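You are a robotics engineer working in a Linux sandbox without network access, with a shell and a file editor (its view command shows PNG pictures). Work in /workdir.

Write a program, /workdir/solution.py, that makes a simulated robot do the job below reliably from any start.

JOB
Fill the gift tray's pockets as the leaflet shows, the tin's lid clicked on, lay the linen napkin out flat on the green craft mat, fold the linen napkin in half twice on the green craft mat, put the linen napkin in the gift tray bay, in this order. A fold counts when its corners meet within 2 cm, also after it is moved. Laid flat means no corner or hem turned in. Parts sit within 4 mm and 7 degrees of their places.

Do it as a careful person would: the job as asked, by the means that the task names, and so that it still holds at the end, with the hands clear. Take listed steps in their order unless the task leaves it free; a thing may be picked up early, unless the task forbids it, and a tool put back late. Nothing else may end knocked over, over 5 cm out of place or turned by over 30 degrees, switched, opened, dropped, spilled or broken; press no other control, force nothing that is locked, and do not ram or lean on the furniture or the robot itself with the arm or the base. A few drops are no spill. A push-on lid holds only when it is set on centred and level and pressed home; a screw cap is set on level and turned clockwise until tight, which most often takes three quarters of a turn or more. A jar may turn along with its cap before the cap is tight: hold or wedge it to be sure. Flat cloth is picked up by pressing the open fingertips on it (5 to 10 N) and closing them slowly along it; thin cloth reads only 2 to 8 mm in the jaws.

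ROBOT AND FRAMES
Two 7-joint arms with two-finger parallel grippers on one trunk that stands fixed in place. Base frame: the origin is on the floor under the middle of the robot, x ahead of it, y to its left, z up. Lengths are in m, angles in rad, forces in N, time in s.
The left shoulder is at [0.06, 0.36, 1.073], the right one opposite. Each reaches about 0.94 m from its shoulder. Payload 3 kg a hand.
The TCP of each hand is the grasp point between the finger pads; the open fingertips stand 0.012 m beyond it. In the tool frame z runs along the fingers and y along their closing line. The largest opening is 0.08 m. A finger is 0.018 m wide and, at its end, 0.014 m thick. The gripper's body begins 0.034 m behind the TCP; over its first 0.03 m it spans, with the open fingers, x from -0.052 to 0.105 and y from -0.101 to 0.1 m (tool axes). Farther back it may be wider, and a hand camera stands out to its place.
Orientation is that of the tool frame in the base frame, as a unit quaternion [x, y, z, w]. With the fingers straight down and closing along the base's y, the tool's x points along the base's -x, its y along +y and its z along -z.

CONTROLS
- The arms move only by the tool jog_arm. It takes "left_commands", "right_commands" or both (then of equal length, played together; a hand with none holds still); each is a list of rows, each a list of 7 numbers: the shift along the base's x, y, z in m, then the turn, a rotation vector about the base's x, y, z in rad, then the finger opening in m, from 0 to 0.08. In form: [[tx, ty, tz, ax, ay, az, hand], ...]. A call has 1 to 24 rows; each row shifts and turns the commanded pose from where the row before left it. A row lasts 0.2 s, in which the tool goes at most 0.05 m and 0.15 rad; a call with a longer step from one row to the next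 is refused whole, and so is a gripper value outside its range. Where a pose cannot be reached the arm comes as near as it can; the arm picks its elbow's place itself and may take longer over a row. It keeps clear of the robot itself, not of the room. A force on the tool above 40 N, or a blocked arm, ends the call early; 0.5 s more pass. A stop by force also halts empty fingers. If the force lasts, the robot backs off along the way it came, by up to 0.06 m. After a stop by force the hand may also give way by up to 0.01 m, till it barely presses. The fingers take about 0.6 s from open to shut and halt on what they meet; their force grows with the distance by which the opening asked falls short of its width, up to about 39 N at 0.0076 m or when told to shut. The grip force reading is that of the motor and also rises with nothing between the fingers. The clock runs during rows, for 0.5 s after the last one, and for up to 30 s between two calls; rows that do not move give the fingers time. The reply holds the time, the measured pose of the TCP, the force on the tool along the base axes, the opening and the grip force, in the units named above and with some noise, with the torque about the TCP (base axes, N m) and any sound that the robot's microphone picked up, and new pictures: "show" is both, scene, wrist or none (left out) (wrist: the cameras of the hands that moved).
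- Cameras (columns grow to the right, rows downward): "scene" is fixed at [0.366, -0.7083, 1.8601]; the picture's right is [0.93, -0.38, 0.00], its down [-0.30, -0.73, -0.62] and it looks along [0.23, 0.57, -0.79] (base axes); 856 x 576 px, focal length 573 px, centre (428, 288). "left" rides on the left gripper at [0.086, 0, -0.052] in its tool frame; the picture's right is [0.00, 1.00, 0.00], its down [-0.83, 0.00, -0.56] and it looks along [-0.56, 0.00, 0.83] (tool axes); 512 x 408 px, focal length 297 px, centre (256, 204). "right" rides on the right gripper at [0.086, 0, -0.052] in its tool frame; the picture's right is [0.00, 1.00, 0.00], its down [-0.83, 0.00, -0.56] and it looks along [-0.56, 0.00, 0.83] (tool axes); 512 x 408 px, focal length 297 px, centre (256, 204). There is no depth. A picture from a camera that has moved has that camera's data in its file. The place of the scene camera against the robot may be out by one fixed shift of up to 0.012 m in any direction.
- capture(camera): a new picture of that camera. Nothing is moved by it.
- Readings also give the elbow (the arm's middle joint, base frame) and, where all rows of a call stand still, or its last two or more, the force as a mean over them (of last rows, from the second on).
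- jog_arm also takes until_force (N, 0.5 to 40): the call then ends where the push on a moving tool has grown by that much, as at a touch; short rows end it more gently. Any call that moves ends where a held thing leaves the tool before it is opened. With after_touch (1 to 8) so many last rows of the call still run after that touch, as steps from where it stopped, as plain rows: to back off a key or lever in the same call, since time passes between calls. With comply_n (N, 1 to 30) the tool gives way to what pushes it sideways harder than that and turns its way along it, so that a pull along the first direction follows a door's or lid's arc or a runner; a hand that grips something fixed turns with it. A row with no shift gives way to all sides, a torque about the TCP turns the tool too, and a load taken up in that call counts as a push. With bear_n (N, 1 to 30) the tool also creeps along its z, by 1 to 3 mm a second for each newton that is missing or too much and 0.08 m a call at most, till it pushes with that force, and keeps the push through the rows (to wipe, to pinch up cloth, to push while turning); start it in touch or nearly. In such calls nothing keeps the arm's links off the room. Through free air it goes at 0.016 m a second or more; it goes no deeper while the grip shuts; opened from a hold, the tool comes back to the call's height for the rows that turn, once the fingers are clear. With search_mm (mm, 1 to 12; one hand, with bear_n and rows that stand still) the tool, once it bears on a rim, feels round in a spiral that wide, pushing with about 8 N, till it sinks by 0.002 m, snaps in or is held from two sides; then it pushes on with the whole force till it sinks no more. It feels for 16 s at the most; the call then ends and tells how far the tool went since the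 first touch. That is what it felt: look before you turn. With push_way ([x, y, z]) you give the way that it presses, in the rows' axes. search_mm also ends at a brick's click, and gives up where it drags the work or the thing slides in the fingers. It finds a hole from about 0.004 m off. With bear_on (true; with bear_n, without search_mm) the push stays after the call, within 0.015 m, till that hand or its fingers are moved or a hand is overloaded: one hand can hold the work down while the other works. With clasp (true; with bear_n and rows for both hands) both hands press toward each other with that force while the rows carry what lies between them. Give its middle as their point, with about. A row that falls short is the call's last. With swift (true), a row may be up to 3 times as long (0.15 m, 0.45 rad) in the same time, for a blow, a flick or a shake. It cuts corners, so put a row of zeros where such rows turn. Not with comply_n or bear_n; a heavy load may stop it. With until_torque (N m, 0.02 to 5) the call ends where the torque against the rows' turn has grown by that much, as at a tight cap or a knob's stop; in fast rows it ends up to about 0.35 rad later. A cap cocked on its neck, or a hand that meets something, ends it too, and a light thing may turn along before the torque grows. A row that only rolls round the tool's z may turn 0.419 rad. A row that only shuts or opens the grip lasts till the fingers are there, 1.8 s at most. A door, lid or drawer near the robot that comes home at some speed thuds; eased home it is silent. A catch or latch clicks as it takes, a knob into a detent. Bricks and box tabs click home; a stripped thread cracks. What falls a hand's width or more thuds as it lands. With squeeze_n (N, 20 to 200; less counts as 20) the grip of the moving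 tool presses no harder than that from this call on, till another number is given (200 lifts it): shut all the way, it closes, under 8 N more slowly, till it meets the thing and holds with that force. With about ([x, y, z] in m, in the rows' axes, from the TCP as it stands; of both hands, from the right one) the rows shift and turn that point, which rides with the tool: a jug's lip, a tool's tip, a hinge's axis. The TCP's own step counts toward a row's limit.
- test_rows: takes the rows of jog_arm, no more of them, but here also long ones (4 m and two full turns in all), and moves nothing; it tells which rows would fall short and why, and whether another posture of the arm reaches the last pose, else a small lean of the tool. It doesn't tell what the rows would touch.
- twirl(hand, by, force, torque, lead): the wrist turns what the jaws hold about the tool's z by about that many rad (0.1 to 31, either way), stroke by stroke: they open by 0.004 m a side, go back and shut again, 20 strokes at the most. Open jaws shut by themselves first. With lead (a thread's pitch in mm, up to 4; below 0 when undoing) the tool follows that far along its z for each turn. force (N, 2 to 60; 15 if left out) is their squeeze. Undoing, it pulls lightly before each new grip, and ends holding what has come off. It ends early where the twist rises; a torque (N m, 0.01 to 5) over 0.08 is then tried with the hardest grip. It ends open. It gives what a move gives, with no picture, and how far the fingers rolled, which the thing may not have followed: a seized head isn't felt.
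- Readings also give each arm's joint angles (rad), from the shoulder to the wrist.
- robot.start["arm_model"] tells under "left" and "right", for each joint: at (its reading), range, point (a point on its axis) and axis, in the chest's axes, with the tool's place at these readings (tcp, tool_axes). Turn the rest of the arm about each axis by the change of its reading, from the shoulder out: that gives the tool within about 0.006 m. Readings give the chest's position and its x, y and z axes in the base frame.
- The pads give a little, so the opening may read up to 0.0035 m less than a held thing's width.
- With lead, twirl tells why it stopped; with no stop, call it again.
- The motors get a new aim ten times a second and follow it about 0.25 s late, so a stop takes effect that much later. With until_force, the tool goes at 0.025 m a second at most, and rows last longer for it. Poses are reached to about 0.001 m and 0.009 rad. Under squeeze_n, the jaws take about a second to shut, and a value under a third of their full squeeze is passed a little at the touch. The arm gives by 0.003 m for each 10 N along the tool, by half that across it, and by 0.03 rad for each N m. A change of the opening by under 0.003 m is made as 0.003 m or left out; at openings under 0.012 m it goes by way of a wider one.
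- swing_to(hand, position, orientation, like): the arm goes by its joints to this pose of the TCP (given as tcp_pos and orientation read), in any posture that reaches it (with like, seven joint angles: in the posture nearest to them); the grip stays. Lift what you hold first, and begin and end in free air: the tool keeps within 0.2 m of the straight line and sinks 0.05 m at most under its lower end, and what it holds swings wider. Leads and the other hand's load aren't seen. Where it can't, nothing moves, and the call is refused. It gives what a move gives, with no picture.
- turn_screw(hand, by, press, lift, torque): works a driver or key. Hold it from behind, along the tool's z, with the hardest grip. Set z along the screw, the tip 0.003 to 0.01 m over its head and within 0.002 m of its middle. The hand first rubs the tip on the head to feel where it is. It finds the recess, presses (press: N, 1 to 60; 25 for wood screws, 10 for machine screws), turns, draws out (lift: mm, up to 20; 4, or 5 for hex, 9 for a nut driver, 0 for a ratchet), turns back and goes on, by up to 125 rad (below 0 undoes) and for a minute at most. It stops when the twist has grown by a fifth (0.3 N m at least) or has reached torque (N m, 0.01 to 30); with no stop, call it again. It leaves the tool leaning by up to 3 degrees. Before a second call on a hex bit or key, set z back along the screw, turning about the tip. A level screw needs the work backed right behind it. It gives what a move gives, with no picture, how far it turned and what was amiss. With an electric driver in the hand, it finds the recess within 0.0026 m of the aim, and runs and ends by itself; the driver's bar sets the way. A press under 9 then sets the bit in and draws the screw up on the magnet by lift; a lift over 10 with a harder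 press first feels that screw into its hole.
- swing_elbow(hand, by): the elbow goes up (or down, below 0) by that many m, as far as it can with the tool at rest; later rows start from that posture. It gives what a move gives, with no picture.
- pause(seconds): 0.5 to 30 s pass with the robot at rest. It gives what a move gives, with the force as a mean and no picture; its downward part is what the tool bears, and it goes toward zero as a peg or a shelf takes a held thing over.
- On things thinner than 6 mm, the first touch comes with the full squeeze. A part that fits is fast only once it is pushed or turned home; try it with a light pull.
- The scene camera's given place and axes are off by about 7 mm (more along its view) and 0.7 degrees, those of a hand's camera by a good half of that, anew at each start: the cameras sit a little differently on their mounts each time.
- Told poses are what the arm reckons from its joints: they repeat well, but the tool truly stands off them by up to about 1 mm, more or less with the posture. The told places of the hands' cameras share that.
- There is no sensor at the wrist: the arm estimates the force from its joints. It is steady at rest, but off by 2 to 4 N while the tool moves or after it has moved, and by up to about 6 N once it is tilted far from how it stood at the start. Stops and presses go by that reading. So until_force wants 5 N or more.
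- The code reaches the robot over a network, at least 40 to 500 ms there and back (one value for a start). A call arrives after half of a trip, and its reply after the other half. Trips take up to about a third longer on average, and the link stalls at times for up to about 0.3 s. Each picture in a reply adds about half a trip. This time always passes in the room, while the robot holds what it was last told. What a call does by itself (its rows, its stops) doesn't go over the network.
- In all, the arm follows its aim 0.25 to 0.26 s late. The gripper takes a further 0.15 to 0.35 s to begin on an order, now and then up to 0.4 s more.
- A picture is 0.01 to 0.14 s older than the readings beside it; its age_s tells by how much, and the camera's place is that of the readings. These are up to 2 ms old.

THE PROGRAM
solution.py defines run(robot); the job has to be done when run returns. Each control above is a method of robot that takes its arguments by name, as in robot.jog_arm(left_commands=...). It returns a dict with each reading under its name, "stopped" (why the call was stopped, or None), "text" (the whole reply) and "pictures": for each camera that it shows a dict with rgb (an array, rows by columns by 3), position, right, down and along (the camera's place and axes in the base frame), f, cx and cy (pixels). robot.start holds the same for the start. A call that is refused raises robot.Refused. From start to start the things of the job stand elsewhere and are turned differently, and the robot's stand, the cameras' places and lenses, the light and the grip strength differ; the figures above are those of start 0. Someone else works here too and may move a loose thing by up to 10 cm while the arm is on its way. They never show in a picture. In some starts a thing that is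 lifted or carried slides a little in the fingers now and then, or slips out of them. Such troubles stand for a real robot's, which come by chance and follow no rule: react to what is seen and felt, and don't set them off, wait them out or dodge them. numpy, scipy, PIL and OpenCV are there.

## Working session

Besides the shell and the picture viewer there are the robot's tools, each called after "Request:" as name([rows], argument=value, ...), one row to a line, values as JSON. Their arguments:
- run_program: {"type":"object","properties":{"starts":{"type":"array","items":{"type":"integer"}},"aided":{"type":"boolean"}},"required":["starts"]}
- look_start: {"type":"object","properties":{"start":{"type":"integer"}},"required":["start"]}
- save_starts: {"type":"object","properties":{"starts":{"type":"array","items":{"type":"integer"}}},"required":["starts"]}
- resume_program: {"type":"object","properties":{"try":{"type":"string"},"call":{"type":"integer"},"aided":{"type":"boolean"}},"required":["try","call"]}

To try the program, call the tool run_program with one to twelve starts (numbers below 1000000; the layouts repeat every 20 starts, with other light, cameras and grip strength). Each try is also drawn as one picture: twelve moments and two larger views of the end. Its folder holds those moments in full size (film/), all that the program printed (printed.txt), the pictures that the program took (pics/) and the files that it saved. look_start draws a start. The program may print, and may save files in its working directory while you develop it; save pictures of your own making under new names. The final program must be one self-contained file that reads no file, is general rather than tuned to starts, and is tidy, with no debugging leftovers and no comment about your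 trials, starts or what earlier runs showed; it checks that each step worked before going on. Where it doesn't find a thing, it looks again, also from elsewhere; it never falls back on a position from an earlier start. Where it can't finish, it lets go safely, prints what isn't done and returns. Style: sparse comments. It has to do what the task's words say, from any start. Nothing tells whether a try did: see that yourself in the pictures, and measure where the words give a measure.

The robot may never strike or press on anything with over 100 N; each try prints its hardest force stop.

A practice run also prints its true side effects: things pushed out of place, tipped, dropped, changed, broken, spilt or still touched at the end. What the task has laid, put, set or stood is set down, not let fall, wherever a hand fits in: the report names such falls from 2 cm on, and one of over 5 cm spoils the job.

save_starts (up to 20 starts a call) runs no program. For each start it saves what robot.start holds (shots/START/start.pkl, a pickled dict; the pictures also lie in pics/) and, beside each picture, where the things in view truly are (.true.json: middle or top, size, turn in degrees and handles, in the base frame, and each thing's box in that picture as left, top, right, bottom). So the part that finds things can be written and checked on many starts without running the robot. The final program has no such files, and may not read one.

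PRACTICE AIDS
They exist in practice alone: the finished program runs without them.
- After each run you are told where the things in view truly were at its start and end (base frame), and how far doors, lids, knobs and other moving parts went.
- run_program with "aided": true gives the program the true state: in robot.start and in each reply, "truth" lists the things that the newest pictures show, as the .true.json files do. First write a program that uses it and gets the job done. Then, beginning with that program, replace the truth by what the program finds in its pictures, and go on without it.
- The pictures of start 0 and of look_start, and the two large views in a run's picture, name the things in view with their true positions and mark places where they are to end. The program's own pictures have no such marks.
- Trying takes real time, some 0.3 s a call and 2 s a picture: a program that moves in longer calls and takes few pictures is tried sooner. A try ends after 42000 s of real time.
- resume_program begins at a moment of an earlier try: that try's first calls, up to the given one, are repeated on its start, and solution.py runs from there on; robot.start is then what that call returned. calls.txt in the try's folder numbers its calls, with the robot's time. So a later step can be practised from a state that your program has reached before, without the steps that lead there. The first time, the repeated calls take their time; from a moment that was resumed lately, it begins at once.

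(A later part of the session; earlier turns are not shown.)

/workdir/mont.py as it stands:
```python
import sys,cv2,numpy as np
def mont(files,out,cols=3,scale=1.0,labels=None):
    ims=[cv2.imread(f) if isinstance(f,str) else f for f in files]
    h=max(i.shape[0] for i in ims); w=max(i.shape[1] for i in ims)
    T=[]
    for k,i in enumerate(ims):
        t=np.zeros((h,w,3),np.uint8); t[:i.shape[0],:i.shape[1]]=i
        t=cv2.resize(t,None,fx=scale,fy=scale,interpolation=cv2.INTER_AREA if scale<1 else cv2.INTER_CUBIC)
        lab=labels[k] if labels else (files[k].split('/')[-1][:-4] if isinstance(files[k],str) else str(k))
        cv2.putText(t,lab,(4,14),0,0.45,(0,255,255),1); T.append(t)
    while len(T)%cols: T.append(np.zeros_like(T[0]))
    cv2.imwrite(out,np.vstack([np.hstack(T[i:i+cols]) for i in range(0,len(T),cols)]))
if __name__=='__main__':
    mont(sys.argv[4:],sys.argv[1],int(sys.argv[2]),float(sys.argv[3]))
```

```bash
cd /workdir; cat src/xlib4.py src/dbg.py src/xres.py src/x30.py; cat tools.py; cat src/see_cloth.py
```

```text
import os
V = dict(depth=0.016, depthB=0.017, open=0.075, open2=0.03, swaps=3, b1=0.051, b2=0.08, lenient={}, in1=0.016, in2=0.016, inner=0.035, lift=0.795, wall=4600, again=3600,
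         bias=dict(left=0.003, right=-0.001), along=0.0, fill=False, press=0.005, step=0.0065, ease=0.008, hem=0.002)
ORDER = [3, 13, 0, 10, 8, 5, 1, 9, 14, 4, 11, 6]
def aided(f):
    return lambda *a: f(*a) if 'linen napkin' in TRUTH else None
def mm(x):
    return np.round(np.asarray(x) * 1000).astype(int).tolist()
def dbg_shape(nap, s):
    t = TRUTH.get('linen napkin'); extra = ''
    if t:
        c = own(); d = c[:, :2] - c[:, :2].mean(0); o = c[[int(np.argmax(d @ k)) for k in CORNERS]]
        extra = ('open', t['lies_open'], 'true', mm(norm(o - np.roll(o, 1, 0), axis=1)), mm(norm(o[1] - o[3]) - norm(o[0] - o[2])), 'z', mm(o[:, 2] - MAT), 'top', mm(t['top_z'] - MAT))
        if TAG[0] == 'o': print('=%d' % (100 * t['lies_open']), end=' ')
    log('SHAPE', TAG[0], mm(s.sides), 'skew', mm(s.skew), 'dent %.1f' % (s.dent * 1000), 'blunt', mm(s.blunt), 'area %.3f' % (s.area / SIDE ** 2), 'at', mm(nap.place.local(s.quad[0])), *extra)
def dbg_gaps(ok):
    if 'linen napkin' not in TRUTH: return print(TAG[0], '+' if ok else '-', end=' ')
    c = own(); n = 2 if TAG[0].startswith('o1') else 6; d = sorted(1000 * norm(c[i] - c[j]) for i in range(4) for j in range(i))[n - 1]
    log('GAPS', TAG[0], int(d), ok, mm(c - c.mean(0)), mm(TRUTH['linen napkin']['top_z'] - MAT))
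    if not (ok and TAG[0].endswith('b')): print('%s:%d%s' % (TAG[0], d, '+' if ok else '-'), end=' ')
@aided
def dbg_tip(rig, holder, found):
    c = own(); log('TIP', holder, 'hang', mm(np.sort(rig.pos(holder)[2] - c[:, 2])), found and mm(found[0] - c[np.argmin(c[:, 2])]), found and np.degrees(found[1]))
    if TAG[0] == 'tip right': print('.', end='')
def dbg_take(rig, hand, way):
    if TAG[0] == 'B': print('b%d' % (rig.width(hand) * 1e4), end='')
    log('TAKE', hand, np.degrees(way).round(), rig.width(hand), 'linen napkin' in TRUTH and mm(norm(own() - rig.pos(hand), axis=1).min()))
@aided
def dbg_corner(rig, yaw, found):
    c = own(); c = c[np.argsort(-c[:, 2])]; p = rig.pos('left')
    log('CORNER yaw', np.degrees(yaw).round(), 'B', mm(c[1] - p), 'D', mm(c[2] - p), found and ('err', mm(found[0] - c[1]), round(np.degrees(bearing(found[1]))), int(found[2])))
def dbg_trouble(e):
    log('TROUBLE', TAG[0], e)
    if 'meet' not in str(e) and 'flat' not in str(e): print('!' + TAG[0], str(e)[-16:] if 'early' not in str(e) else str(e)[20:60], end='; ')
def dbg_again(nap):
    print('DONE@%d' % (time.time() - _T0), end=' '); log('DONE')
    return time.time() - _T0 < V['again']
def dbg_lenient():
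    if 'linen napkin' not in TRUTH: return False
    c = own(); n = 2 if TAG[0].startswith('o1') else 6
    return sorted(1000 * norm(c[i] - c[j]) for i in range(4) for j in range(i))[n - 1] < V['lenient'].get(TAG[0][:2], 0)
def guarded(f):
    def run(robot):
        try: f(robot)
        except Trouble as e: log('TROUBLE', e); print('END', TAG[0], str(e)[:80])
        except SystemError: print('WALL')
        except Exception: log(traceback.format_exc()); print(traceback.format_exc()[-400:])
    return run
def begin(robot):
    rig = Rig(robot); packer = Packer(rig); tag('prep'); packer.prepare()
    if V['fill']: packer.fill(); print('filled', end=' ')
    tag('mat'); return Napkin(rig, packer)
def closeups(nap, shape, bay=False):
    rig = nap.rig; t = TAG[0]; tag('V'); q = shape.quad
    try:
        for way, z, lean in ((-0.75 * np.pi, 0.06 + 0.01 * bay, 0.3),):
            yaw = easy_yaw('left', q[2], way, 2 * np.pi); p = at(q[2] + heading(way) * 0.03, MAT + z)
            nap.move(*rig.route('left', p + UP * 0.06, yaw, lean, OPEN), {'left': (p,)}); rig.look('left'); nap.move({'left': (p + UP * 0.08,)})
    except Trouble as e: log('no closeup', e)
    tag(t)


# ---------------------------------------------------------------- development only
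import time, json, traceback
np.set_printoptions(precision=4, suppress=True, linewidth=200)
_T0 = time.time()
_LOG = open('log.txt', 'w')
_PICS = open('pics.jsonl', 'w')
TRUTH = {}
TAG = ['']
def log(*a):
    print(*a, file=_LOG); _LOG.flush()
def tag(s):
    TAG[0] = s; log('##', s)
def _truth(reply):
    for t in reply.get('truth', []) or []:
        TRUTH[t['name']] = t
def dbg_init(rig):
    _truth(rig.robot.start); rig.ncall = 0
    if 'left_tcp_pos' not in rig.state:
        rig.call('pause', seconds=0.5)
    for h in HANDS:
        rig.grip[h] = 0.0 if rig.state[h + '_finger_force'] > 3 else min(OPEN, rig.width(h))
def dbg_call(rig, control, arguments, reply):
    rig.ncall += 1
    _truth(reply)
    for c, p in (reply.get('pictures') or {}).items():
        n = [t for t in reply.get('truth', []) or [] if t['name'] == 'linen napkin']
        print(json.dumps(dict(call=rig.ncall, cam=c, tag=TAG[0], truth=reply.get('truth'), mount=list(rig.mount.get(c, np.zeros(6))),
              state={k: v for k, v in rig.state.items() if k.startswith(c + '_')})), file=_PICS); _PICS.flush()
        log(f"{rig.ncall} pic {c}", *([n[0]["own_corners"], n[0]["lies_open"], n[0]["top_z"]] if n and TAG[0] not in NAMES and TAG[0] != "prep" else []))
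    if 't' in reply:
        hs = [h for h in HANDS if h + '_commands' in arguments or arguments.get('hand') == h] or HANDS
        opts = {k: v for k, v in arguments.items() if not k.endswith('_commands')}
        extra = [l for l in reply['text'].splitlines() if not l.startswith(('t:', 'left_', 'right_', 'chest', 'left joints allow', 'right joints allow'))]
        log(f"{rig.ncall} t{reply['t']:.1f} w{time.time() - _T0:.0f} {control[:3]}", opts or '',
            *[f"{h[0].upper()} {reply[h + '_tcp_pos']} F{reply[h + '_contact_force']} g{reply[h + '_grip_width']} {reply[h + '_finger_force']}N q{[round(x, 2) for x in reply[h + '_joint angles']]}" for h in hs], *extra)
def own(rig=None):
    return np.array(TRUTH['linen napkin']['own_corners'])
KEYS={0: [0.5045, 0.2239, 1.0019, 0.4455, -0.7401, 1.0078], 1: [0.4825, 0.0552, 1.001, 0.4407, -0.2865, 1.0281], 2: [0.5672, 0.1374, 1.0884, 0.4096, -0.3438, 1.0205], 3: [0.5424, 0.433, 1.0233, 0.4055, -0.0625, 1.0859], 4: [0.6522, 0.1412, 1.0043, 0.4503, -0.3028, 1.0163], 5: [0.5143, 0.1981, 1.0829, 0.4838, -0.2006, 1.0265], 6: [0.608, 0.1616, 1.0622, 0.5004, -0.2942, 0.9942], 7: [0.4968, 0.1637, 1.0355, 0.5921, -0.22, 1.0062], 8: [0.6512, 0.2378, 1.0629, 0.5819, -0.2793, 0.9965], 9: [0.6437, 0.1803, 1.0487, 0.4988, -0.2137, 0.9944], 10: [0.4718, 0.2329, 0.9857, 0.5518, -0.1617, 1.0091], 11: [0.4782, 0.2186, 1.0223, 0.5694, -0.2033, 0.9887], 12: [0.5613, 0.2581, 1.0586, 0.5896, -0.2763, 1.0504], 13: [0.5546, 0.3562, 0.9852, 0.6297, -0.1465, 0.9944], 14: [0.568, 0.2035, 1.0897, 0.6045, -0.2814, 0.995], 15: [0.6053, 0.1941, 1.0828, 0.4809, -0.2229, 1.0728], 16: [0.6344, 0.2862, 1.0479, 0.4961, -0.2771, 1.0092], 17: [0.5786, 0.2273, 1.0855, 0.5713, -0.245, 1.069], 18: [0.602, 0.3055, 1.054, 0.5494, -0.2562, 1.0914], 19: [0.4819, 0.0565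, 1.0174, 0.5727, -0.3296, 1.0744]}
def which(robot):
    v = np.array(robot.start['left_tcp_pos'] + robot.start['right_tcp_pos'])
    return min(KEYS, key=lambda k: np.abs(v - KEYS[k]).sum())
NAMES=dict(tin='candle tin',cup='votive cup',lid='tin lid',candle='votive candle',matchbox='matchbox',vial='sealed scent vial')
def dbg_part(what, part, pose):
    t = TRUTH.get(NAMES[part.name])
    if t is None or pose is None: return log(what, part.name, pose, t and t['centre'])
    c = placed(pose, [[0, 0, part.height / 2]])[0]
    log(what, part.name, 'err', ((c - t['centre']) * 1000).round(1), 'true', t['centre'], t['foot_top_z'], 'tilt', t['tilt'], '' if part.round else round(float(np.degrees(wrap(pose[5] - np.radians(t['yaw']), np.pi))), 1))
STATES = {
 24: dict(rim=[0.514,-0.1804,0.768,0,0,0.0009], mat=(0.6375,0.3), place=(0.387,0.024), right=[0.00218,0.00216,-0.00031,0.00153,0.00204,0.00697], left=[0.00432,-0.0032,-0.00031,-0.01012,0.00074,-0.00045]),
 28: dict(rim=[0.5651,-0.1308,0.768,0,0,-0.0016], mat=(0.6855,0.3495), place=(0.435,0.075), right=[0.00157,0.00149,0.00862,0.00381,-0.00082,-0.00082], left=[-0.00285,0.00254,0.00093,-0.00418,0.00215,-0.00632]),
 33: dict(rim=[0.415,0.0696,0.768,0,0,0.0003], mat=(0.537,0.5505), place=(0.333,0.276), right=[-0.0037,-0.0013,-0.0027,0.005,-0.0024,0.0003], left=[0.0009,0.0011,0.0039,-0.0076,0.0043,-0.0076])}
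def resume(robot, k, stage='folded'):
    s = STATES[k]; rig = Rig(robot); rig.mount = {h: np.array(s[h]) for h in HANDS}
    packer = Packer(rig); packer.rim = np.array(s['rim'], float); packer.brown = 0.37
    nap = Napkin(rig, packer); nap.mat = Frame(s['mat'], 0.0, (0.2625, 0.287)); nap.place = Frame(s['place'], 0.0, (0, 0))
    nap.spot = np.array([0.48, np.clip(nap.mat.centre[1] - 0.2, 0.12, 0.17)]); nap.stage = stage
    return nap
V.update(fill=True, lenient={}, wall=8200, again=0); log(V)
run = guarded(run)
import json,glob,os,sys,pickle,cv2,numpy as np
from mont import mont
np.set_printoptions(precision=4,suppress=True,linewidth=200)
def loadpic(png):
    p=json.load(open(png[:-4]+'.json')); p['rgb']=cv2.imread(png)[:,:,::-1].copy(); p['file']=png; return p
def pics(run):
    files=sorted([f for f in glob.glob(run+'/pics/*.png') if not os.path.basename(f).startswith('000_')],key=lambda f:int(os.path.basename(f).split('_')[0]))
    meta=[json.loads(l) for l in open(run+'/pics.jsonl')] if os.path.exists(run+'/pics.jsonl') else []
    files=files[len(files)-len(meta):] if meta else files
    return [dict(m,file=f) for f,m in zip(files,meta)]
def load(mods):
    g={}
    src=''.join(open(f'/workdir/src/{m}.py').read() for m in mods)
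    g.update(log=lambda *a:None,tag=lambda s:None,dump=lambda *a,**k:None)
    exec(compile(src,'src','exec'),g); return g
def sheet(runs,tags,out,cols=None,scale=0.5,cams=('left','right')):
    F=[];L=[]
    for r in runs:
        for p in pics(r):
            if p['cam'] in cams and (tags is None or any(p['tag']==t or (t.endswith('*') and p['tag'].startswith(t[:-1])) for t in tags)):
                F.append(p['file']);L.append(f"{r.split('start')[-1]} {p['tag']} #{p['call']}{p['cam'][0]}")
    mont(F,out,cols or 6,scale,L)
if __name__=='__main__':
    runs=sorted(sum([glob.glob('runs/'+x) for x in sys.argv[1].split(',')],[]),key=lambda r:(r.split('_')[0],int(''.join(c for c in r.split('start')[-1].split('_')[0] if c.isdigit()) or 0)))
    sheet(runs,None if sys.argv[2]=='all' else sys.argv[2].split(','),'v/a.png',int(sys.argv[3]),float(sys.argv[4]))


# ---------------------------------------------------------------- seeing the mat and the napkin

MAT = 0.742
SIDE = 0.335
CORNERS = np.array([(-1, -1), (1, -1), (1, 1), (-1, 1)])


def redness(rgb):
    light = np.log(cv2.GaussianBlur(rgb.astype(np.float32), (0, 0), 0.8) + 4)
    return light[..., 0] - light[..., 1]


def grown(mask, by):
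    return cv2.dilate(mask.astype(np.uint8), cv2.getStructuringElement(cv2.MORPH_ELLIPSE, (2 * by + 1,) * 2)) > 0


def biggest(mask, weight=None):
    labels, count = ndimage.label(mask)
    if not count:
        return mask
    return labels == 1 + np.argmax(ndimage.sum(mask if weight is None else weight, labels, range(1, count + 1)))


class Frame:
    """A level rectangle: local x points away from the robot, local y to its left."""

    def __init__(self, centre, yaw, half):
        self.centre, self.yaw, self.half = np.asarray(centre, float), yaw, np.asarray(half, float)
        self.axes = np.array([heading(yaw), across(heading(yaw))])

    def local(self, xy):
        return (np.asarray(xy, float)[..., :2] - self.centre) @ self.axes.T

    def world(self, xy):
        return self.centre + np.asarray(xy, float) @ self.axes

    def holds(self, xy, margin=0.0):
        return np.all(np.abs(self.local(xy)) <= self.half - margin, axis=-1)


def enclosing(points):
    """The smallest Frame round the points."""
    yaw = wrap(np.radians(cv2.minAreaRect(np.float32(points) * 1000)[2]), np.pi / 2)
    turned = Frame((0, 0), yaw, (0, 0))
    low, high = turned.local(points).min(0), turned.local(points).max(0)
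    return Frame(turned.world((low + high) / 2), yaw, (high - low) / 2)


def depth_in(polygon, xy):
    return cv2.pointPolygonTest(np.float32(polygon * 1000), (float(xy[0]) * 1000, float(xy[1]) * 1000), True) / 1000


def green_area(views):
    chart = Chart((0.7, 0.3), np.array([0.55, 0.75]), 0.003)
    green = sum(chart.draw(v, np.float32((redness(v.rgb) < -0.17) & (v.rgb[..., 1] > 0.97 * v.rgb[..., 2])), MAT) for v in views)
    green = biggest(ndimage.binary_opening(green > 0.5, iterations=2))
    return enclosing(chart.xy[green]) if green.sum() > 1000 else None


def napkin_pixels(view, mat, brown):
    red = redness(view.rgb)
    sure = ndimage.binary_opening(red > brown + 0.18, iterations=1)
    if sure.sum() < 150:
        return None
    level = np.median(red[biggest(sure)])
    sure = ndimage.binary_opening(red > level - 0.17, iterations=1)
    grid = np.stack(np.meshgrid(np.arange(view.size[0]), np.arange(view.size[1])), -1)
    over_mat = mat.holds(view.on_plane(grid, MAT), 0.012)
    mask = sure | (over_mat & (red > level - 0.55)) | (grown(sure, 2) & (red > level - 0.28))
    return ndimage.binary_fill_holes(biggest(mask, sure))


class Outline:
    """The napkin's outline on a level plane, in steps of 2 mm."""
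    STEP = 0.002

    def __init__(self, view, mask, z):
        contour = max(cv2.findContours(cv2.resize(mask.astype(np.uint8), None, fx=2, fy=2, interpolation=cv2.INTER_NEAREST),
                                       cv2.RETR_EXTERNAL, cv2.CHAIN_APPROX_NONE)[0], key=len)[:, 0]
        cut = grown(view.clear < 1, 2)[contour[:, 1] // 2, contour[:, 0] // 2]
        pixels = ndimage.gaussian_filter1d((contour - 0.5) / 2, 2.0, axis=0, mode="wrap")
        points = view.on_plane(pixels, z)[:, :2]
        away = norm(points - view.pos[:2], axis=1)
        points = view.pos[:2] + (points - view.pos[:2]) * np.minimum(1, 0.9 / away)[:, None]
        path = np.r_[0, np.cumsum(norm(np.diff(points, axis=0), axis=1))]
        marks = np.arange(0, path[-1], self.STEP)
        self.points = np.stack([np.interp(marks, path, points[:, i]) for i in (0, 1)], 1)
        self.seen = np.interp(marks, path, 1.0 * (cut | (away > 0.9))) < 0.01
        moments = cv2.moments(np.float32(self.points * 1000))
        self.area = moments["m00"] / 1e6
        self.centre = np.array([moments["m10"], moments["m01"]]) / max(moments["m00"], 1) / 1000
        self.quad = quad = self.quadrangle()
        self.sides = norm(quad - np.roll(quad, 1, 0), axis=1)
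        self.skew = norm(quad[1] - quad[3]) - norm(quad[0] - quad[2])
        self.turn = bearing(quad[1] + quad[2] - quad[0] - quad[3])
        self.dent = max(abs(depth_in(quad, p)) for p in self.points)
        self.blunt = norm(self.points - quad[:, None], axis=2).min(1)

    def core(self, depth):
        """The places that lie this far inside the outline, or as far as any does."""
        places = Chart(self.centre, 0.2, 0.006).xy.reshape(-1, 2)
        depths = np.array([depth_in(self.points, xy) for xy in places])
        return places[depths >= min(depth, depths.max())]

    def quadrangle(self):
        """The corners of the four lines that fit the outline: near right, far right, far left, near left."""
        box = enclosing(self.points)
        local, lines = box.local(self.points), []
        for axis, side in ((1, -1), (0, 1), (1, 1), (0, -1)):
            points = self.points[(np.abs(local[:, 1 - axis]) < 0.85 * box.half[1 - axis]) & (side * local[:, axis] > box.half[axis] - 0.035)]
            if len(points) < 20:
                return box.world(box.half * CORNERS)
            vx, vy, x, y = cv2.fitLine(np.float32(points * 1000), cv2.DIST_L1, 0, 0.01, 0.001).ravel()
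            lines.append(np.cross([x / 1000, y / 1000, 1], [vx, vy, 0]))
        crossings = np.cross(np.roll(lines, 1, 0), lines)
        return crossings[:, :2] / crossings[:, 2:]

    def is_oblong(self, length, width, dent, blunt):
        """Whether the sides along x and along y lie within these bounds, straight and with sharp corners."""
        low, high = np.array([width, length] * 2).T
        return bool(np.all((low <= self.sides) & (self.sides <= high)) and self.dent <= dent and self.blunt.max() <= blunt)
```

```bash
cd /workdir; for s in 87 82 89 84 86 94 80; do echo "== $s"; grep -E "^SHAPE o |^TROUBLE|^GAPS" runs/054_start$s/log.txt | cut -c1-190 | sed 's/SHAPE //; s/, /,/g'; done
```

```text
== 87
o [316,337,336,303] skew 1 dent 15.4 blunt [5,5,3,3] area 0.928 at [-5,21] open 0.94 true [299,336,336,325] 7 z [1,1,1,1] top 25
o [330,332,337,325] skew 4 dent 6.7 blunt [4,1,3,1] area 0.977 at [0,12] open 0.98 true [327,336,337,333] 8 z [1,1,1,1] top 12
GAPS o1 9 True [[3,-173,1],[0,165,0],[-5,171,0],[0,-164,0]] 13
GAPS o1b 9 True [[172,-5,1],[-164,7,0],[-171,3,0],[162,-7,0]] 5
TROUBLE F2 the left hand holds only one layer
o [322,329,333,328] skew 18 dent 7.3 blunt [2,6,9,2] area 0.960 at [5,0] open 0.97 true [324,334,322,317] 24 z [5,1,12,1] top 12
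o [330,331,336,332] skew -2 dent 6.7 blunt [2,4,10,2] area 0.985 at [-1,0] open 0.99 true [330,335,326,320] 9 z [5,1,12,1] top 12
o [330,331,336,332] skew -3 dent 6.5 blunt [1,5,10,2] area 0.984 at [-1,0] open 0.99 true [330,335,326,320] 9 z [5,1,12,1] top 12
o [330,332,337,332] skew -2 dent 6.0 blunt [2,5,9,2] area 0.986 at [-1,-1] open 0.99 true [330,335,326,319] 11 z [5,1,12,1] top 12
TROUBLE o the napkin does not lie flat
== 82
o [324,332,313,304] skew 43 dent 17.2 blunt [5,10,12,1] area 0.890 at [4,2] open 0.9 true [324,337,324,292] 36 z [1,1,1,1] top 21
o [319,326,329,327] skew -18 dent 5.8 blunt [2,2,5,2] area 0.945 at [9,10] open 0.97 true [326,335,331,324] -14 z [1,1,1,1] top 10
o [319,327,329,330] skew -21 dent 5.3 blunt [2,1,5,3] area 0.951 at [6,12] open 0.97 true [323,337,331,328] -15 z [1,1,1,1] top 8
o [319,326,328,329] skew -20 dent 5.5 blunt [3,1,5,3] area 0.947 at [7,12] open 0.97 true [323,336,330,327] -13 z [1,1,1,1] top 8
TROUBLE o the napkin does not lie flat
TROUBLE lay the right hand holds no cloth
o [317,325,328,304] skew 17 dent 14.1 blunt [5,5,3,4] area 0.908 at [-28,6] open 0.93 true [300,333,326,315] 25 z [16,-1,1,15] top 18
o [333,326,332,333] skew 3 dent 7.0 blunt [3,2,4,4] area 0.978 at [-3,1] open 0.98 true [323,335,334,334] 9 z [12,1,1,1] top 12
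GAPS o1 32 False [[9,-173,-2],[-15,-151,-2],[1,163,2],[5,161,2]] 15
TROUBLE o1 the napkin's corners do not meet
o [328,322,337,332] skew 10 dent 16.8 blunt [3,24,7,5] area 0.965 at [-1,6] open 0.96 true [325,302,304,323] -41 z [1,9,1,5] top 13
o [329,323,335,336] skew -4 dent 16.2 blunt [2,23,6,4] area 0.972 at [-1,9] open 0.97 true [328,301,306,328] -52 z [1,10,1,6] top 13
o [328,324,336,336] skew -4 dent 16.4 blunt [2,23,6,4] area 0.971 at [-2,10] open 0.97 true [327,302,306,328] -52 z [1,10,1,6] top 13
o [328,323,335,336] skew -3 dent 16.3 blunt [2,23,6,5] area 0.970 at [-1,10] open 0.97 true [326,301,306,328] -50 z [1,10,1,6] top 13
TROUBLE o the napkin does not lie flat
o [138,169,275,188] skew -124 dent 50.5 blunt [1,6,12,1] area 0.243 at [21,24] open 0.25 true [303,159,246,0] -57 z [29,1,1,1] top 45
o [153,175,274,170] skew -119 dent 50.2 blunt [4,3,10,5] area 0.242 at [18,22] open 0.25 true [303,159,246,0] -57 z [29,1,1,1] top 45
TROUBLE o the napkin does not lie flat
== 89
TROUBLE the lid has moved
o [320,336,332,319] skew 21 dent 20.5 blunt [0,7,29,6] area 0.945 at [12,2] open 0.94 true [321,338,308,273] 71 z [1,1,1,22] top 22
o [329,335,338,331] skew 2 dent 22.1 blunt [2,5,31,4] area 0.982 at [6,-1] open 0.98 true [332,338,308,285] 60 z [1,1,1,7] top 12
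o [330,334,338,332] skew 2 dent 21.5 blunt [1,5,31,3] area 0.983 at [6,0] open 0.98 true [332,338,307,286] 60 z [1,1,1,6] top 12
o [330,335,338,332] skew 1 dent 21.7 blunt [2,5,31,3] area 0.984 at [6,0] open 0.98 true [333,338,307,286] 61 z [1,1,1,5] top 11
TROUBLE o the napkin does not lie flat
o [326,329,335,334] skew 6 dent 4.8 blunt [2,5,3,3] area 0.977 at [-8,-2] open 0.99 true [327,336,334,330] -1 z [1,1,1,4] top 9
o [323,327,336,332] skew -6 dent 7.1 blunt [1,3,4,2] area 0.969 at [-2,0] open 0.98 true [326,336,335,328] -11 z [1,1,1,4] top 11
o [323,328,337,332] skew -6 dent 7.1 blunt [1,4,3,2] area 0.970 at [-1,0] open 0.98 true [326,336,336,329] -11 z [1,1,1,4] top 11
o [322,328,337,332] skew -6 dent 7.0 blunt [1,4,3,2] area 0.970 at [-1,1] open 0.98 true [325,336,335,329] -9 z [1,1,1,4] top 11
TROUBLE o the napkin does not lie flat
o [323,335,339,314] skew -10 dent 33.0 blunt [3,2,5,43] area 0.933 at [-7,7] open 0.94 true [297,336,335,229] -100 z [1,2,1,5] top 22
TROUBLE o the napkin does not lie flat
o [249,318,235,203] skew -17 dent 60.9 blunt [13,11,78,2] area 0.467 at [26,-9] open 0.47 true [232,270,0,265] -5 z [7,4,4,5] top 48
TROUBLE o the napkin does not lie flat
o [318,318,333,333] skew 4 dent 10.2 blunt [2,1,3,1] area 0.948 at [-38,14] open 0.95 true [318,329,334,329] 4 z [-1,3,5,1] top 11
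o [324,316,332,330] skew -12 dent 8.7 blunt [1,1,2,2] area 0.947 at [-2,2] open 0.95 true [325,331,332,329] -13 z [1,3,1,2] top 12
o [324,316,331,332] skew -14 dent 8.3 blunt [2,1,3,1] area 0.949 at [-1,2] open 0.96 true [325,332,333,330] -14 z [1,3,1,2] top 12
o [324,317,332,331] skew -13 dent 8.3 blunt [1,1,3,2] area 0.950 at [-1,2] open 0.95 true [324,331,333,329] -12 z [1,3,1,2] top 11
TROUBLE o the napkin does not lie flat
== 84
o [325,336,296,322] skew 51 dent 32.3 blunt [1,5,30,3] area 0.879 at [14,3] open 0.88 true [331,337,326,264] 67 z [1,5,1,1] top 23
o [332,332,300,325] skew 10 dent 26.4 blunt [4,1,16,2] area 0.925 at [7,-1] open 0.94 true [333,335,333,292] 9 z [1,1,1,1] top 19
o [320,327,312,327] skew -19 dent 13.3 blunt [2,1,13,1] area 0.926 at [6,10] open 0.93 true [328,330,330,313] -18 z [1,1,1,1] top 17
TROUBLE o the napkin does not lie flat
o [325,330,329,325] skew 21 dent 5.4 blunt [1,4,1,2] area 0.958 at [6,0] open 0.97 true [330,336,329,322] 16 z [4,1,3,0] top 11
o [331,333,333,336] skew -1 dent 4.4 blunt [1,1,2,3] area 0.992 at [-3,6] open 0.99 true [334,337,334,332] -1 z [4,1,2,1] top 6
GAPS o1 6 True [[4,-168,-1],[2,-167,-1],[-6,168,1],[0,167,2]] 15
GAPS o1b 6 True [[167,-15,-1],[166,-18,-1],[-167,13,1],[-166,19,2]] 15
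GAPS o2 27 False [[-2,4,1],[11,-5,0],[4,-2,0],[-15,5,0]] 20
TROUBLE o2 the napkin's corners do not meet
o [327,332,331,327] skew 10 dent 6.5 blunt [7,5,3,7] area 0.964 at [-5,7] open 0.97 true [323,335,330,317] 1 z [1,2,2,1] top 15
o [330,329,335,331] skew -4 dent 5.9 blunt [6,3,4,6] area 0.976 at [-3,3] open 0.99 true [327,334,332,322] -10 z [2,2,1,1] top 15
GAPS o1 6 True [[-1,-164,-1],[-3,166,0],[3,165,0],[0,-168,1]] 12
GAPS o1b 5 True [[163,-9,-1],[-166,6,0],[-164,11,0],[166,-9,1]] 9
GAPS o2 23 False [[8,-1,-1],[5,-3,-1],[-15,0,-1],[1,3,3]] 18
TROUBLE o2 the napkin's corners do not meet
o [284,262,346,254] skew 28 dent 47.3 blunt [28,12,8,11] area 0.669 at [-24,45] open 0.68 true [287,226,334,231] 70 z [7,6,1,2] top 34
TROUBLE o the napkin does not lie flat
== 86
o [328,331,329,323] skew 19 dent 4.3 blunt [3,4,1,2] area 0.958 at [1,10] open 0.97 true [328,337,328,321] 21 z [1,1,11,1] top 11
o [333,332,335,332] skew 1 dent 3.4 blunt [2,3,2,1] area 0.988 at [0,2] open 1.0 true [334,338,333,330] 6 z [1,1,11,1] top 11
GAPS o1 12 True [[3,-169,-3],[1,-164,-3],[-3,170,-2],[0,163,8]] 15
GAPS o1b 12 True [[168,-2,-3],[164,-4,-3],[-169,2,-2],[-163,5,8]] 15
GAPS o2 20 False [[-1,9,0],[9,-3,0],[4,-5,0],[-11,-1,0]] 22
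TROUBLE o2 the napkin's corners do not meet
o [326,303,331,287] skew 16 dent 5.4 blunt [1,4,2,3] area 0.863 at [27,-3] open 0.87 true [321,268,330,258] 14 z [20,6,1,16] top 20
o [327,295,323,285] skew -16 dent 7.7 blunt [1,1,3,2] area 0.846 at [0,-3] open 0.86 true [326,263,328,260] -23 z [8,6,1,9] top 13
TROUBLE o the napkin does not lie flat
o [271,247,311,100] skew -20 dent 66.7 blunt [10,19,33,14] area 0.360 at [12,15] open 0.37 true [300,203,309,0] 9 z [16,3,1,1] top 36
TROUBLE o the napkin does not lie flat
o [321,327,328,331] skew 8 dent 6.0 blunt [1,4,1,6] area 0.954 at [-2,-2] open 0.96 true [326,331,331,328] -3 z [1,4,1,2] top 12
o [323,328,334,332] skew -8 dent 6.6 blunt [1,4,3,4] area 0.970 at [-1,0] open 0.98 true [329,333,335,329] -16 z [1,4,1,2] top 11
GAPS o1 6 True [[3,-168,-1],[-5,166,-1],[1,169,-1],[1,-166,3]] 11
GAPS o1b 5 True [[167,-6,-1],[-164,6,-1],[-167,10,-1],[165,-9,3]] 10
TROUBLE F2 the left hand holds only one layer
== 94
TROUBLE tip left no tip of the napkin hangs free
o [328,332,329,332] skew 19 dent 5.8 blunt [8,4,2,3] area 0.972 at [15,-5] open 0.98 true [320,325,328,329] 29 z [9,1,3,1] top 9
o [332,334,335,335] skew 10 dent 5.9 blunt [9,4,2,4] area 0.993 at [10,-1] open 1.0 true [320,326,333,333] 21 z [9,1,3,1] top 9
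o [335,334,335,336] skew 5 dent 6.6 blunt [9,4,2,5] area 0.999 at [7,-2] open 1.0 true [322,326,334,334] 16 z [9,1,3,1] top 9
o [335,335,334,334] skew 1 dent 6.4 blunt [10,4,2,4] area 0.998 at [5,-2] open 1.0 true [322,327,333,333] 13 z [9,1,3,1] top 9
TROUBLE o the napkin does not lie flat
o [329,329,332,334] skew 15 dent 8.8 blunt [5,6,3,5] area 0.976 at [-14,12] open 0.98 true [323,335,332,329] 8 z [2,1,1,1] top 8
o [331,322,334,333] skew -2 dent 9.7 blunt [4,3,3,4] area 0.974 at [-1,2] open 0.98 true [326,333,333,329] -6 z [1,1,1,1] top 8
o [331,323,332,334] skew -2 dent 8.5 blunt [4,3,2,4] area 0.975 at [-2,3] open 0.98 true [325,333,333,331] -7 z [2,1,1,1] top 8
GAPS o1 10 True [[-1,-164,-3],[2,-167,-3],[3,167,4],[-6,162,2]] 14
GAPS o1b 9 True [[163,-9,-3],[166,-6,-3],[-167,12,4],[-163,4,2]] 12
GAPS o2 15 True [[6,0,0],[1,4,0],[-9,1,0],[2,-6,0]] 19
GAPS o2b 14 True [[5,0,0],[2,4,0],[-9,2,0],[1,-6,0]] 18
GAPS o3 20 False [[4,-7,0],[3,-5,0],[-8,10,0],[2,1,-1]] 22
TROUBLE o3 the napkin's corners do not meet
o [326,332,335,332] skew 12 dent 4.6 blunt [1,3,2,6] area 0.978 at [6,4] open 0.98 true [327,332,332,322] -2 z [1,7,10,11] top 11
o [329,331,334,333] skew 0 dent 3.4 blunt [1,1,2,4] area 0.982 at [2,7] open 0.99 true [329,332,332,325] -13 z [1,7,10,11] top 11
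GAPS o1 29 True [[6,-165,-3],[-17,155,-3],[5,173,3],[4,-163,4]] 14
GAPS o1b 28 True [[164,-4,-3],[-155,-7,-3],[-172,15,4],[162,-6,4]] 8
GAPS o2 17 True [[6,6,0],[2,-9,-3],[-10,0,-4],[1,4,6]] 18
GAPS o2b 18 True [[7,6,0],[3,-9,-2],[-10,0,-4],[2,4,6]] 18
GAPS o3 14 True [[3,4,1],[4,-8,-2],[-6,1,-6],[-3,1,6]] 27
== 80
TROUBLE the lid has moved
o [325,331,332,331] skew 17 dent 5.9 blunt [1,4,8,1] area 0.969 at [6,2] open 0.98 true [330,336,323,320] 25 z [2,1,12,6] top 12
o [332,334,337,334] skew 3 dent 5.6 blunt [1,4,9,1] area 0.993 at [2,-1] open 1.0 true [334,338,327,322] 12 z [2,1,12,6] top 12
o [331,334,336,334] skew 2 dent 6.1 blunt [1,4,9,1] area 0.991 at [3,0] open 1.0 true [334,338,328,322] 11 z [2,1,12,6] top 12
GAPS o1 17 True [[5,-167,-3],[4,-162,-3],[-4,170,-3],[-5,159,10]] 15
GAPS o1b 16 True [[167,1,-3],[162,1,-3],[-169,0,-3],[-159,-2,10]] 14
GAPS o2 37 True [[7,11,0],[8,7,0],[5,-3,0],[-21,-14,-1]] 18
GAPS o2b 37 True [[8,10,0],[9,6,0],[5,-4,0],[-22,-13,-1]] 18
GAPS o3 9 True [[2,2,1],[4,2,0],[0,-5,0],[-5,1,0]] 21
```

```bash
cd /workdir; python3 tools.py '054_start87,054_start82,054_start89' o 8 0.48
```

```text
(no output)
```

View /workdir/v/a.png

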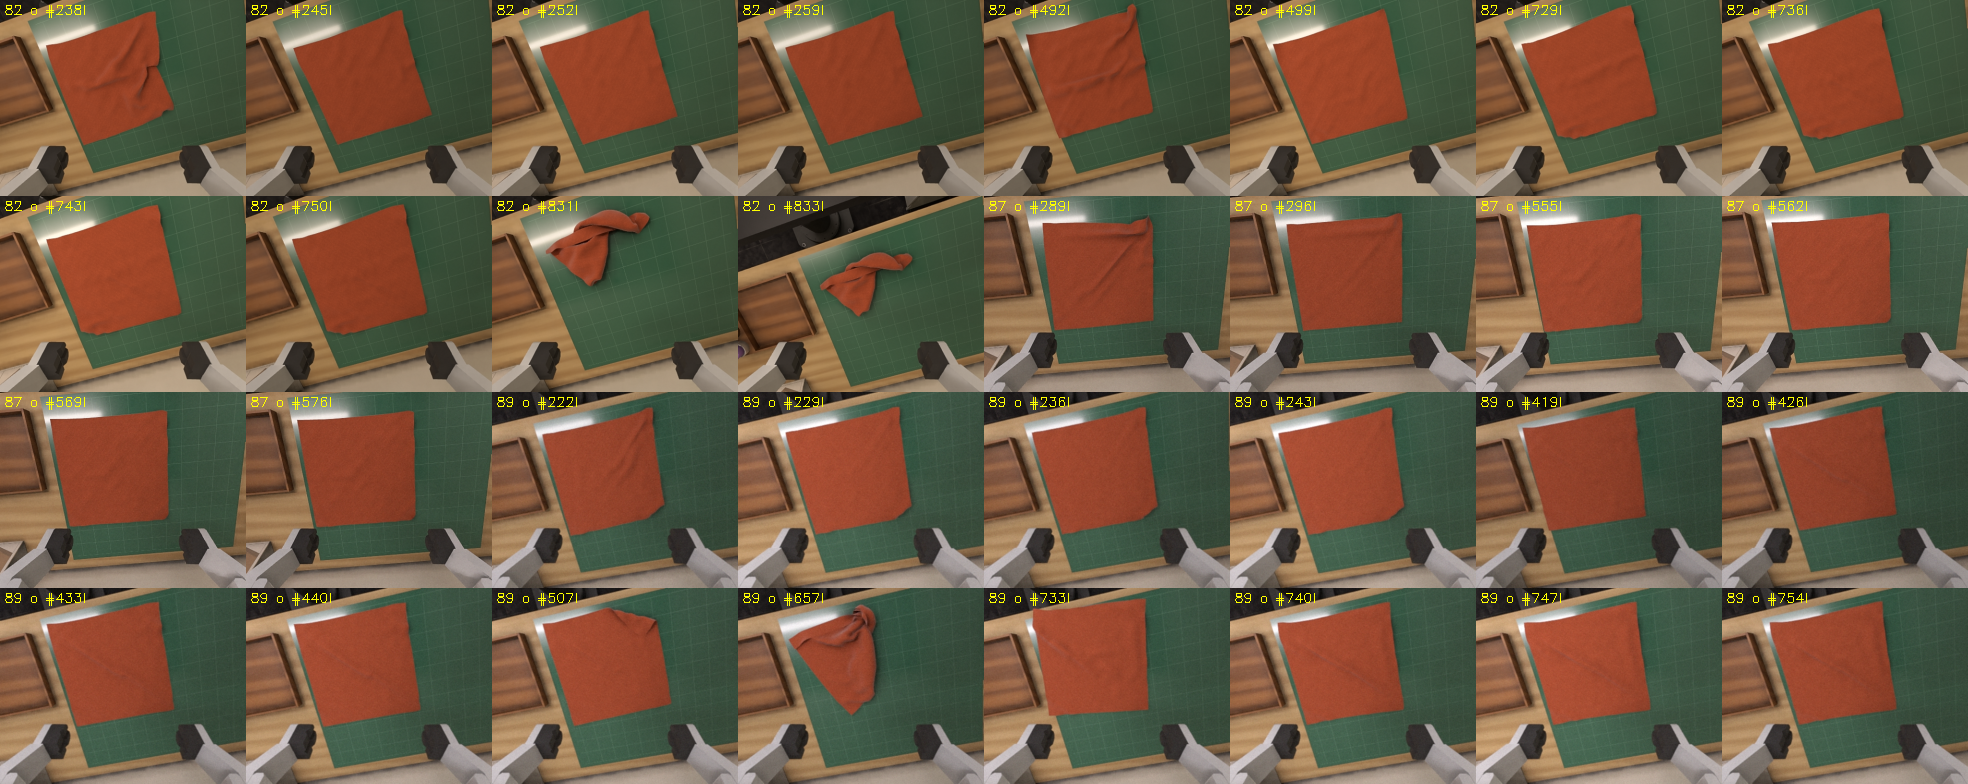

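```bash
cd /workdir; cat an31.py | head -60; ls runs | cut -d_ -f1 | uniq -c | tail -12; for r in runs/051_* runs/053_* runs/054_*; do echo -n "${r#runs/}: "; head -c 420 $r/printed.txt | tr '\n' ' ' | sed 's/filled//'; echo; done
```

```text
import sys,re,glob,json,numpy as np
mm=lambda x:np.round(np.array(x)*1000).astype(int).tolist()
for r in sorted(sum([glob.glob('runs/'+x) for x in sys.argv[1].split(',')],[])):
    try: L=open(r+'/log.txt').read().splitlines()
    except: continue
    tag='';blk=[];flat=None;last=None;out=None;n=0
    for l in L:
        if l.startswith('## '):
            tag=l[3:]
            if tag=='F1': blk=[];flat=last
            if tag=='grab': n+=1
        m=re.search(r'pic left (\[\[.*\]\])',l)
        if m: last=np.array(eval(m[1]))
        if tag=='F1': blk.append(l)
        if l.startswith('GAPS o1 ') and blk:
            i=[k for k,x in enumerate(blk) if 'squeeze_n' in x][0]
            P=lambda x:[np.array(eval(y)) for y in re.findall(r'[LR] (\[.*?\])',x)]
            pl,pr=P(blk[i]); c=last
            left=flat[:,1]>flat[:,1].mean(); near=flat[:,0]<flat[:,0].mean()
            ml,mr=flat[left].mean(0),flat[~left].mean(0)
            nl=np.flatnonzero(left&near)[0]
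            d=lambda s:(c[s&near][0]-c[s&~near][0])[:2]
            sk=np.linalg.norm(flat[left&~near]-flat[~left&near])-np.linalg.norm(flat[left&near]-flat[~left&~near])
            print('\n'+r[5:].replace('_start','/'),'round',n,'nl',nl,'skew',mm(sk),'pinch',mm([(pl-ml)[0],(pr-mr)[0]]),'near-far L',mm(d(left)),'R',mm(d(~left)),end=' ')
            blk=[]; idx=[np.flatnonzero(a&b)[0] for a,b in ((left,~near),(left,near),(~left,near),(~left,~near))]
        if l.startswith('GAPS o2 '):
            c=last[idx]; print('| o2',l.split()[2],'L1..4',mm((c-c[1:3].mean(0))[:,:2]),end='')
      1 043
      1 044
      1 045
      1 046
      1 047
      1 048
      1 049
      1 050
     12 051
     12 052
     12 053
     12 054
051_start40:  | .b17=97 =100 o1:4+ w36/40 o2:14+ C o3:10+ DONE@3896 
051_start41: ~matchbox ~matchbox ! matchbox s are from after the stop; ~matchbox ! vial en the fingers; ! vial en the fingers; ! vial en the fingers; ! vial en the fingers; ! vial en the fingers; ! vial en the fingers; END vial the vial could not be put in its place 
051_start43:  | .b22b22b22=49 | .b18=95 =100 =100 =98 =98 o1:39- END o1 wall 
051_start44: ~lid ~matchbox ~matchbox ~matchbox ~matchbox ~matchbox ~matchbox ~matchbox ~matchbox ~matchbox ~matchbox ! matchbox into its place;  | .b16=99 =98 o1:6+ w36/42 o2:16+ C o3:15+ DONE@4024 
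051_start45: ~tin ~cup ! lid ommanded pose now lies on; ~matchbox ~vial  | .b10b18=99 =99 =100 =100 o1:8+ w38/41 o2:12+ C o3:9+ DONE@3901 
051_start46: ! vial  was not found; ! vial  was not found; ! vial  was not found; ! vial  was not found; ! vial  was not found; ! vial  was not found; END vial the vial could not be put in its place 
051_start48: ! cup e held thing left the too;  | .b26b26b22=42 =42 | WALL 
051_start49: ~matchbox  | ..b17=98 =99 =99 o1:6- w31/34 o2:19+ C o3:17+ DONE@4970 
051_start50: ! vial en the fingers; ! vial en the fingers;  | .b18=54 | .b18=97 =100 o1:9+ w32/28 o2:20+ C o3:16+ DONE@4903 
051_start51:  | ..b18=98 =100 o1:7+ w33/36 o2:15+ C o3:10+ DONE@5352 
051_start53: ! tin en the fingers; ~vial  | ..b20=30 =30 | .WALL 
051_start54: ~tin ~cup ~matchbox ~matchbox ~matchbox ~matchbox ~matchbox  | .b5b19=49 | .b18=98 =100 o1:7+ w37/45 o2:17+ C o3:12+ DONE@5606 
053_start60:  | .b19b18=98 =98 o1:13- | ..b18=99 =100 o1:3+ w46/40 o2:12+ C o3:5+ DONE@4926 
053_start61: ! tin  tin has moved;  | ..b18=97 =99 =99 o1:6+ w35/40 o2:13+ C o3:11+ DONE@3971 
053_start63: ! cup  cup has moved;  | .b17=92 =97 =97 =97 | .b17=88 | .b17=96 =98 =98 =98 =98 o1:19- | ..b19=92 =89 | WALL 
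053_start64:  | .b18=97 =100 o1:23- | .b16=98 =98 =98 o1:10+ w37/40 o2:13+ o3:12+ DONE@3902 
053_start65:  | ...b18!lay stopped in row 2 (left hand): the force ; | .b18=96 =99 =100 o1:8+ w41/40 o2:15+ C o3:9+ DONE@5278 
053_start66:  | ..b20=88 =99 =98 o1:33- | ..b23b26..!B corner came free; | .WALL 
053_start68: ~tin ! cup and): the force on the tool changed by a;  | .b22b22.b19=51 =51 | .b19b15=97 =98 o1:18- | .b19b19...!B corner came free; | WALL 
053_start69: ~tin  | .b25.b20=81 | .b20b18=88 =100 o1:8+ w34/28 o2:17+ C o3:11+ DONE@4833 
053_start70: ~matchbox ~matchbox ~matchbox ~matchbox ~matchbox ~matchbox ~matchbox ~matchbox ~matchbox ~matchbox ~matchbox ~matchbox ~matchbox ~matchbox ~matchbox ! matchbox into its place;  | .b0...b23=35 =35 | .b19b17=94 =100 =100 =100 | ..b0b18=96 =100 o1:33- Stopped: wall. Not done: laying out, folding and stowing the napkin. 
053_start71: ! tin  tin has moved; ~tin ~matchbox ~matchbox ~matchbox ~matchbox  | .b16=98 =100 o1:11- | .b18=98 =98 o1:7+ w39/30 o2:17+ C o3:12+ DONE@4157 
053_start73: ! cup  cup has moved;  | .b19b19.b19=83 =75 | .b19b17=98 =100 o1:9+ w38/36 o2:13+ o3:8+ DONE@4573 
053_start74:  | .b22.b0.b19=94 =98 o1:6+ w33/41 o2:19+ C o3:18+ DONE@4730 
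054_start80: ! lid  lid has moved;  | .b19b19..b19=98 =100 =100 o1:17+ w38/45 o2:37+ C o3:9+ DONE@3846 
054_start82:  | .b22b22.b16=90 =97 =97 =97 | ..b19!lay d holds no cloth; | .b16=93 =98 o1:32- | .b0b19b19.b22b22.b16=96 =97 =97 =97 | .comb b16=25 =25 Stopped: wall. Not done: laying out, folding and stowing the napkin. 
054_start83: ! tin  tin has moved;  | ..b18=95 =98 =98 =98 =98 =98 o1:8+ w35/40 o2:13+ C o3:10+ DONE@3560 
054_start84:  | .b20b16=88 =94 =93 | .b20b18=97 =99 o1:6+ w31/32 o2:27- | ....b0b16=97 =99 o1:6+ w34/23 o2:23- | ..b23b16=68 | WALL 
054_start86:  | .b18=97 =100 o1:12+ w28/28 o2:20- | ..b18=87 =86 | .b20b18=37 | .b23b23.b18=96 =98 o1:6+ w21/19 !F2 s only one layer; Stopped: wall. Not done: laying out, folding and stowing the napkin. 
054_start87:  | .b20b20.b23b23.b20=94 =98 o1:9+ w23/35 !F2 s only one layer; | .b23b23..b20=97 =99 =99 =99 | .b20b20...WALL 
054_start89: ! lid  lid has moved;  | .b21b18=94 =98 =98 =98 | .comb .b18=99 =98 =98 =98 | .b18=94 | ..b21b18=47 | .b18=95 =95 =96 =95 | .WALL 
054_start90: ~tin  | .b17=97 =100 o1:7+ w42/42 o2:12+ C o3:9+ DONE@2599 
054_start93: ! lid and): the force on the tool changed by a;  | .b21b19..b25b25.b19=98 =98 =100 o1:10+ w36/40 o2:17+ C o3:15+ DONE@4912 
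054_start94:  | .!tip left apkin hangs free; | .b19...b19=98 =100 =100 =100 | .comb ..b19=98 =98 =98 o1:10+ w35/27 o2:15+ C o3:20- | .b0b22b16=98 =99 o1:29+ w38/43 o2:17+ C o3:14+ DONE@9298 
054_start95:  | .b20b17=97 =100 o1:6+ w38/46 o2:13+ C o3:11+ DONE@2484 
054_start96:  | .b19b19..b19=98 =99 o1:6+ w30/41 o2:14+ C o3:11+ DONE@3635 
```

```bash
cd /workdir; python3 tools.py '054_start84,054_start86,054_start87,054_start90' F2 5 0.75; for s in 84 86 87 90 95 96; do echo "== $s"; awk '/^## /{t=$2} t=="F2" && /squeeze_n|ARCH/' runs/054_start$s/log.txt | cut -c1-150; grep "^SHAPE o1b" runs/054_start$s/log.txt | cut -c1-170; done
```

```text
== 84
ARCH skew 0.0 22.0 [0.1651 0.0622]
386 t602.4 w3307 jog {'squeeze_n': 200} R [0.5533, 0.0895, 0.7578] F[-3.2, -2.8, 9.6] g0.0034 13.7N q[0.47, 0.81, 0.28, 1.88, 0.36, 0.23, -1.2]
392 t610.5 w3376 jog {'squeeze_n': 200} L [0.5656, 0.2207, 0.7847] F[-0.4, -1.3, 1.0] g0.0031 12.8N q[0.12, 0.52, 0.03, 2.2, 1.08, 0.71, -2.47]
ARCH skew 0.0 22.0 [0.1697 0.0668]
639 t1030.7 w5641 jog {'squeeze_n': 200} R [0.5578, 0.0945, 0.7579] F[-3.6, -1.9, 6.9] g0.0025 42.1N q[1.0, 0.83, -0.28, 1.76, 1.1, 0.51, -1.68]
645 t1038.1 w5682 jog {'squeeze_n': 200} L [0.5639, 0.2267, 0.7841] F[-0.8, -0.6, 1.5] g0.0034 26.7N q[0.1, 0.51, 0.04, 2.22, 1.1, 0.69, -2.46]
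SHAPE o1b [168, 329, 168, 336] skew 4 dent 3.6 blunt [1, 2, 2, 6] area 0.499 at [-2, 64] open 0.5 true [6, 334, 3, 335] -1 z [3, 1, 1, 4] top 15
SHAPE o1b [166, 333, 171, 335] skew 0 dent 3.7 blunt [2, 0, 5, 4] area 0.502 at [1, 61] open 0.51 true [5, 332, 0, 331] -2 z [2, 3, 3, 2] top 9
== 86
ARCH skew 0.0 22.0 [0.1728 0.0684]
219 t425.9 w2011 jog {'squeeze_n': 200} R [0.5238, 0.1436, 0.758] F[0.5, 0.4, 6.3] g0.0029 27.0N q[0.61, 0.83, 0.23, 1.8, 0.4, 0.26, -1.19]
225 t436.3 w2116 jog {'squeeze_n': 200} L [0.5283, 0.2762, 0.784] F[-1.7, -1.4, -0.5] g0.0029 11.6N q[-0.18, 0.45, 0.23, 2.35, 1.03, 0.63, -2.52]
ARCH skew 0.0 22.0 [0.1707 0.0706]
737 t1466.7 w8526 jog {'squeeze_n': 200} R [0.5211, 0.1467, 0.7581] F[-3.1, 1.2, 6.3] g0.0027 3.1N q[0.53, 0.85, 0.31, 1.82, 0.22, 0.24, -1.04]
743 t1476.8 w8575 jog {'squeeze_n': 200} L [0.5284, 0.2783, 0.7843] F[-1.9, 0.5, -0.4] g0.0021 27.1N q[-0.38, 0.47, 0.41, 2.36, 0.9, 0.57, -2.45]
SHAPE o1b [167, 336, 169, 334] skew 3 dent 5.5 blunt [2, 1, 2, 5] area 0.502 at [3, 60] open 0.5 true [0, 337, 0, 337] 0 z [2, 1, 1, 2] top 15
SHAPE o1b [166, 334, 169, 334] skew 1 dent 3.0 blunt [2, 0, 4, 3] area 0.498 at [1, 64] open 0.52 true [5, 329, 5, 334] 1 z [1, 5, 1, 1] top 10
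== 87
ARCH skew 0.0 22.0 [0.1711 0.0692]
321 t502.5 w2838 jog {'squeeze_n': 200} R [0.5071, 0.1984, 0.7581] F[-1.1, -1.9, 9.6] g0.0039 3.3N q[0.67, 0.9, 0.24, 1.69, 0.25, 0.29, -0.99]
327 t510.5 w2899 jog {'squeeze_n': 200} L [0.5103, 0.3317, 0.7847] F[0.6, 0.9, 1.8] g0.0023 21.3N q[0.17, 0.42, -0.25, 2.38, 1.14, 0.82, -2.67]
SHAPE o1b [166, 332, 167, 341] skew -1 dent 4.3 blunt [1, 1, 3, 6] area 0.500 at [3, 59] open 0.52 true [0, 342, 0, 342] 0 z [1, 2, 2, 1] top 5
== 90
ARCH skew 0.0 22.0 [0.1733 0.0435]
241 t434.3 w2126 jog {'squeeze_n': 200} R [0.51, 0.2688, 0.7581] F[-1.2, 1.5, 7.8] g0.0042 5.4N q[0.67, 1.07, 0.33, 1.4, -0.06, 0.42, -0.73]
247 t444.6 w2229 jog {'squeeze_n': 200} L [0.5128, 0.4025, 0.7836] F[0.5, -3.0, -0.3] g0.0042 6.5N q[-0.13, 0.44, -0.11, 2.33, 0.96, 0.83, -2.67]
SHAPE o1b [167, 337, 167, 333] skew 4 dent 2.1 blunt [2, 2, 1, 2] area 0.498 at [3, 32] open 0.5 true [9, 330, 0, 335] 5 z [1, 3, 3, 1] top 6
== 95
ARCH skew 0.0 22.0 [0.17   0.0664]
232 t404.3 w1995 jog {'squeeze_n': 200} R [0.6066, 0.1408, 0.7583] F[2.5, 0.0, 4.7] g0.0046 8.2N q[0.64, 0.96, 0.1, 1.51, 0.48, 0.46, -1.27]
238 t412.7 w2086 jog {'squeeze_n': 200} L [0.613, 0.2733, 0.7847] F[-1.6, -1.2, 1.0] g0.0038 7.4N q[-0.43, 0.64, 0.47, 2.1, 0.64, 0.61, -2.22]
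SHAPE o1b [168, 335, 170, 334] skew 2 dent 3.7 blunt [1, 1, 1, 2] area 0.505 at [0, 61] open 0.51 true [7, 336, 0, 335] -2 z [1, 1, 1, 5] top 14
== 96
ARCH skew 0.0 22.0 [0.1701 0.0667]
354 t561.5 w3221 jog {'squeeze_n': 200} R [0.5579, 0.1934, 0.759] F[0.7, -0.2, 10.2] g0.0041 6.0N q[0.65, 0.97, 0.2, 1.54, 0.28, 0.38, -1.05]
360 t569.0 w3281 jog {'squeeze_n': 200} L [0.5619, 0.3258, 0.7835] F[1.2, 1.5, 0.2] g0.003 36.9N q[-0.09, 0.5, 0.02, 2.23, 0.99, 0.76, -2.52]
SHAPE o1b [168, 337, 170, 338] skew -3 dent 4.2 blunt [1, 1, 3, 5] area 0.509 at [0, 57] open 0.51 true [6, 338, 0, 334] -4 z [1, 2, 2, 1] top 13
```

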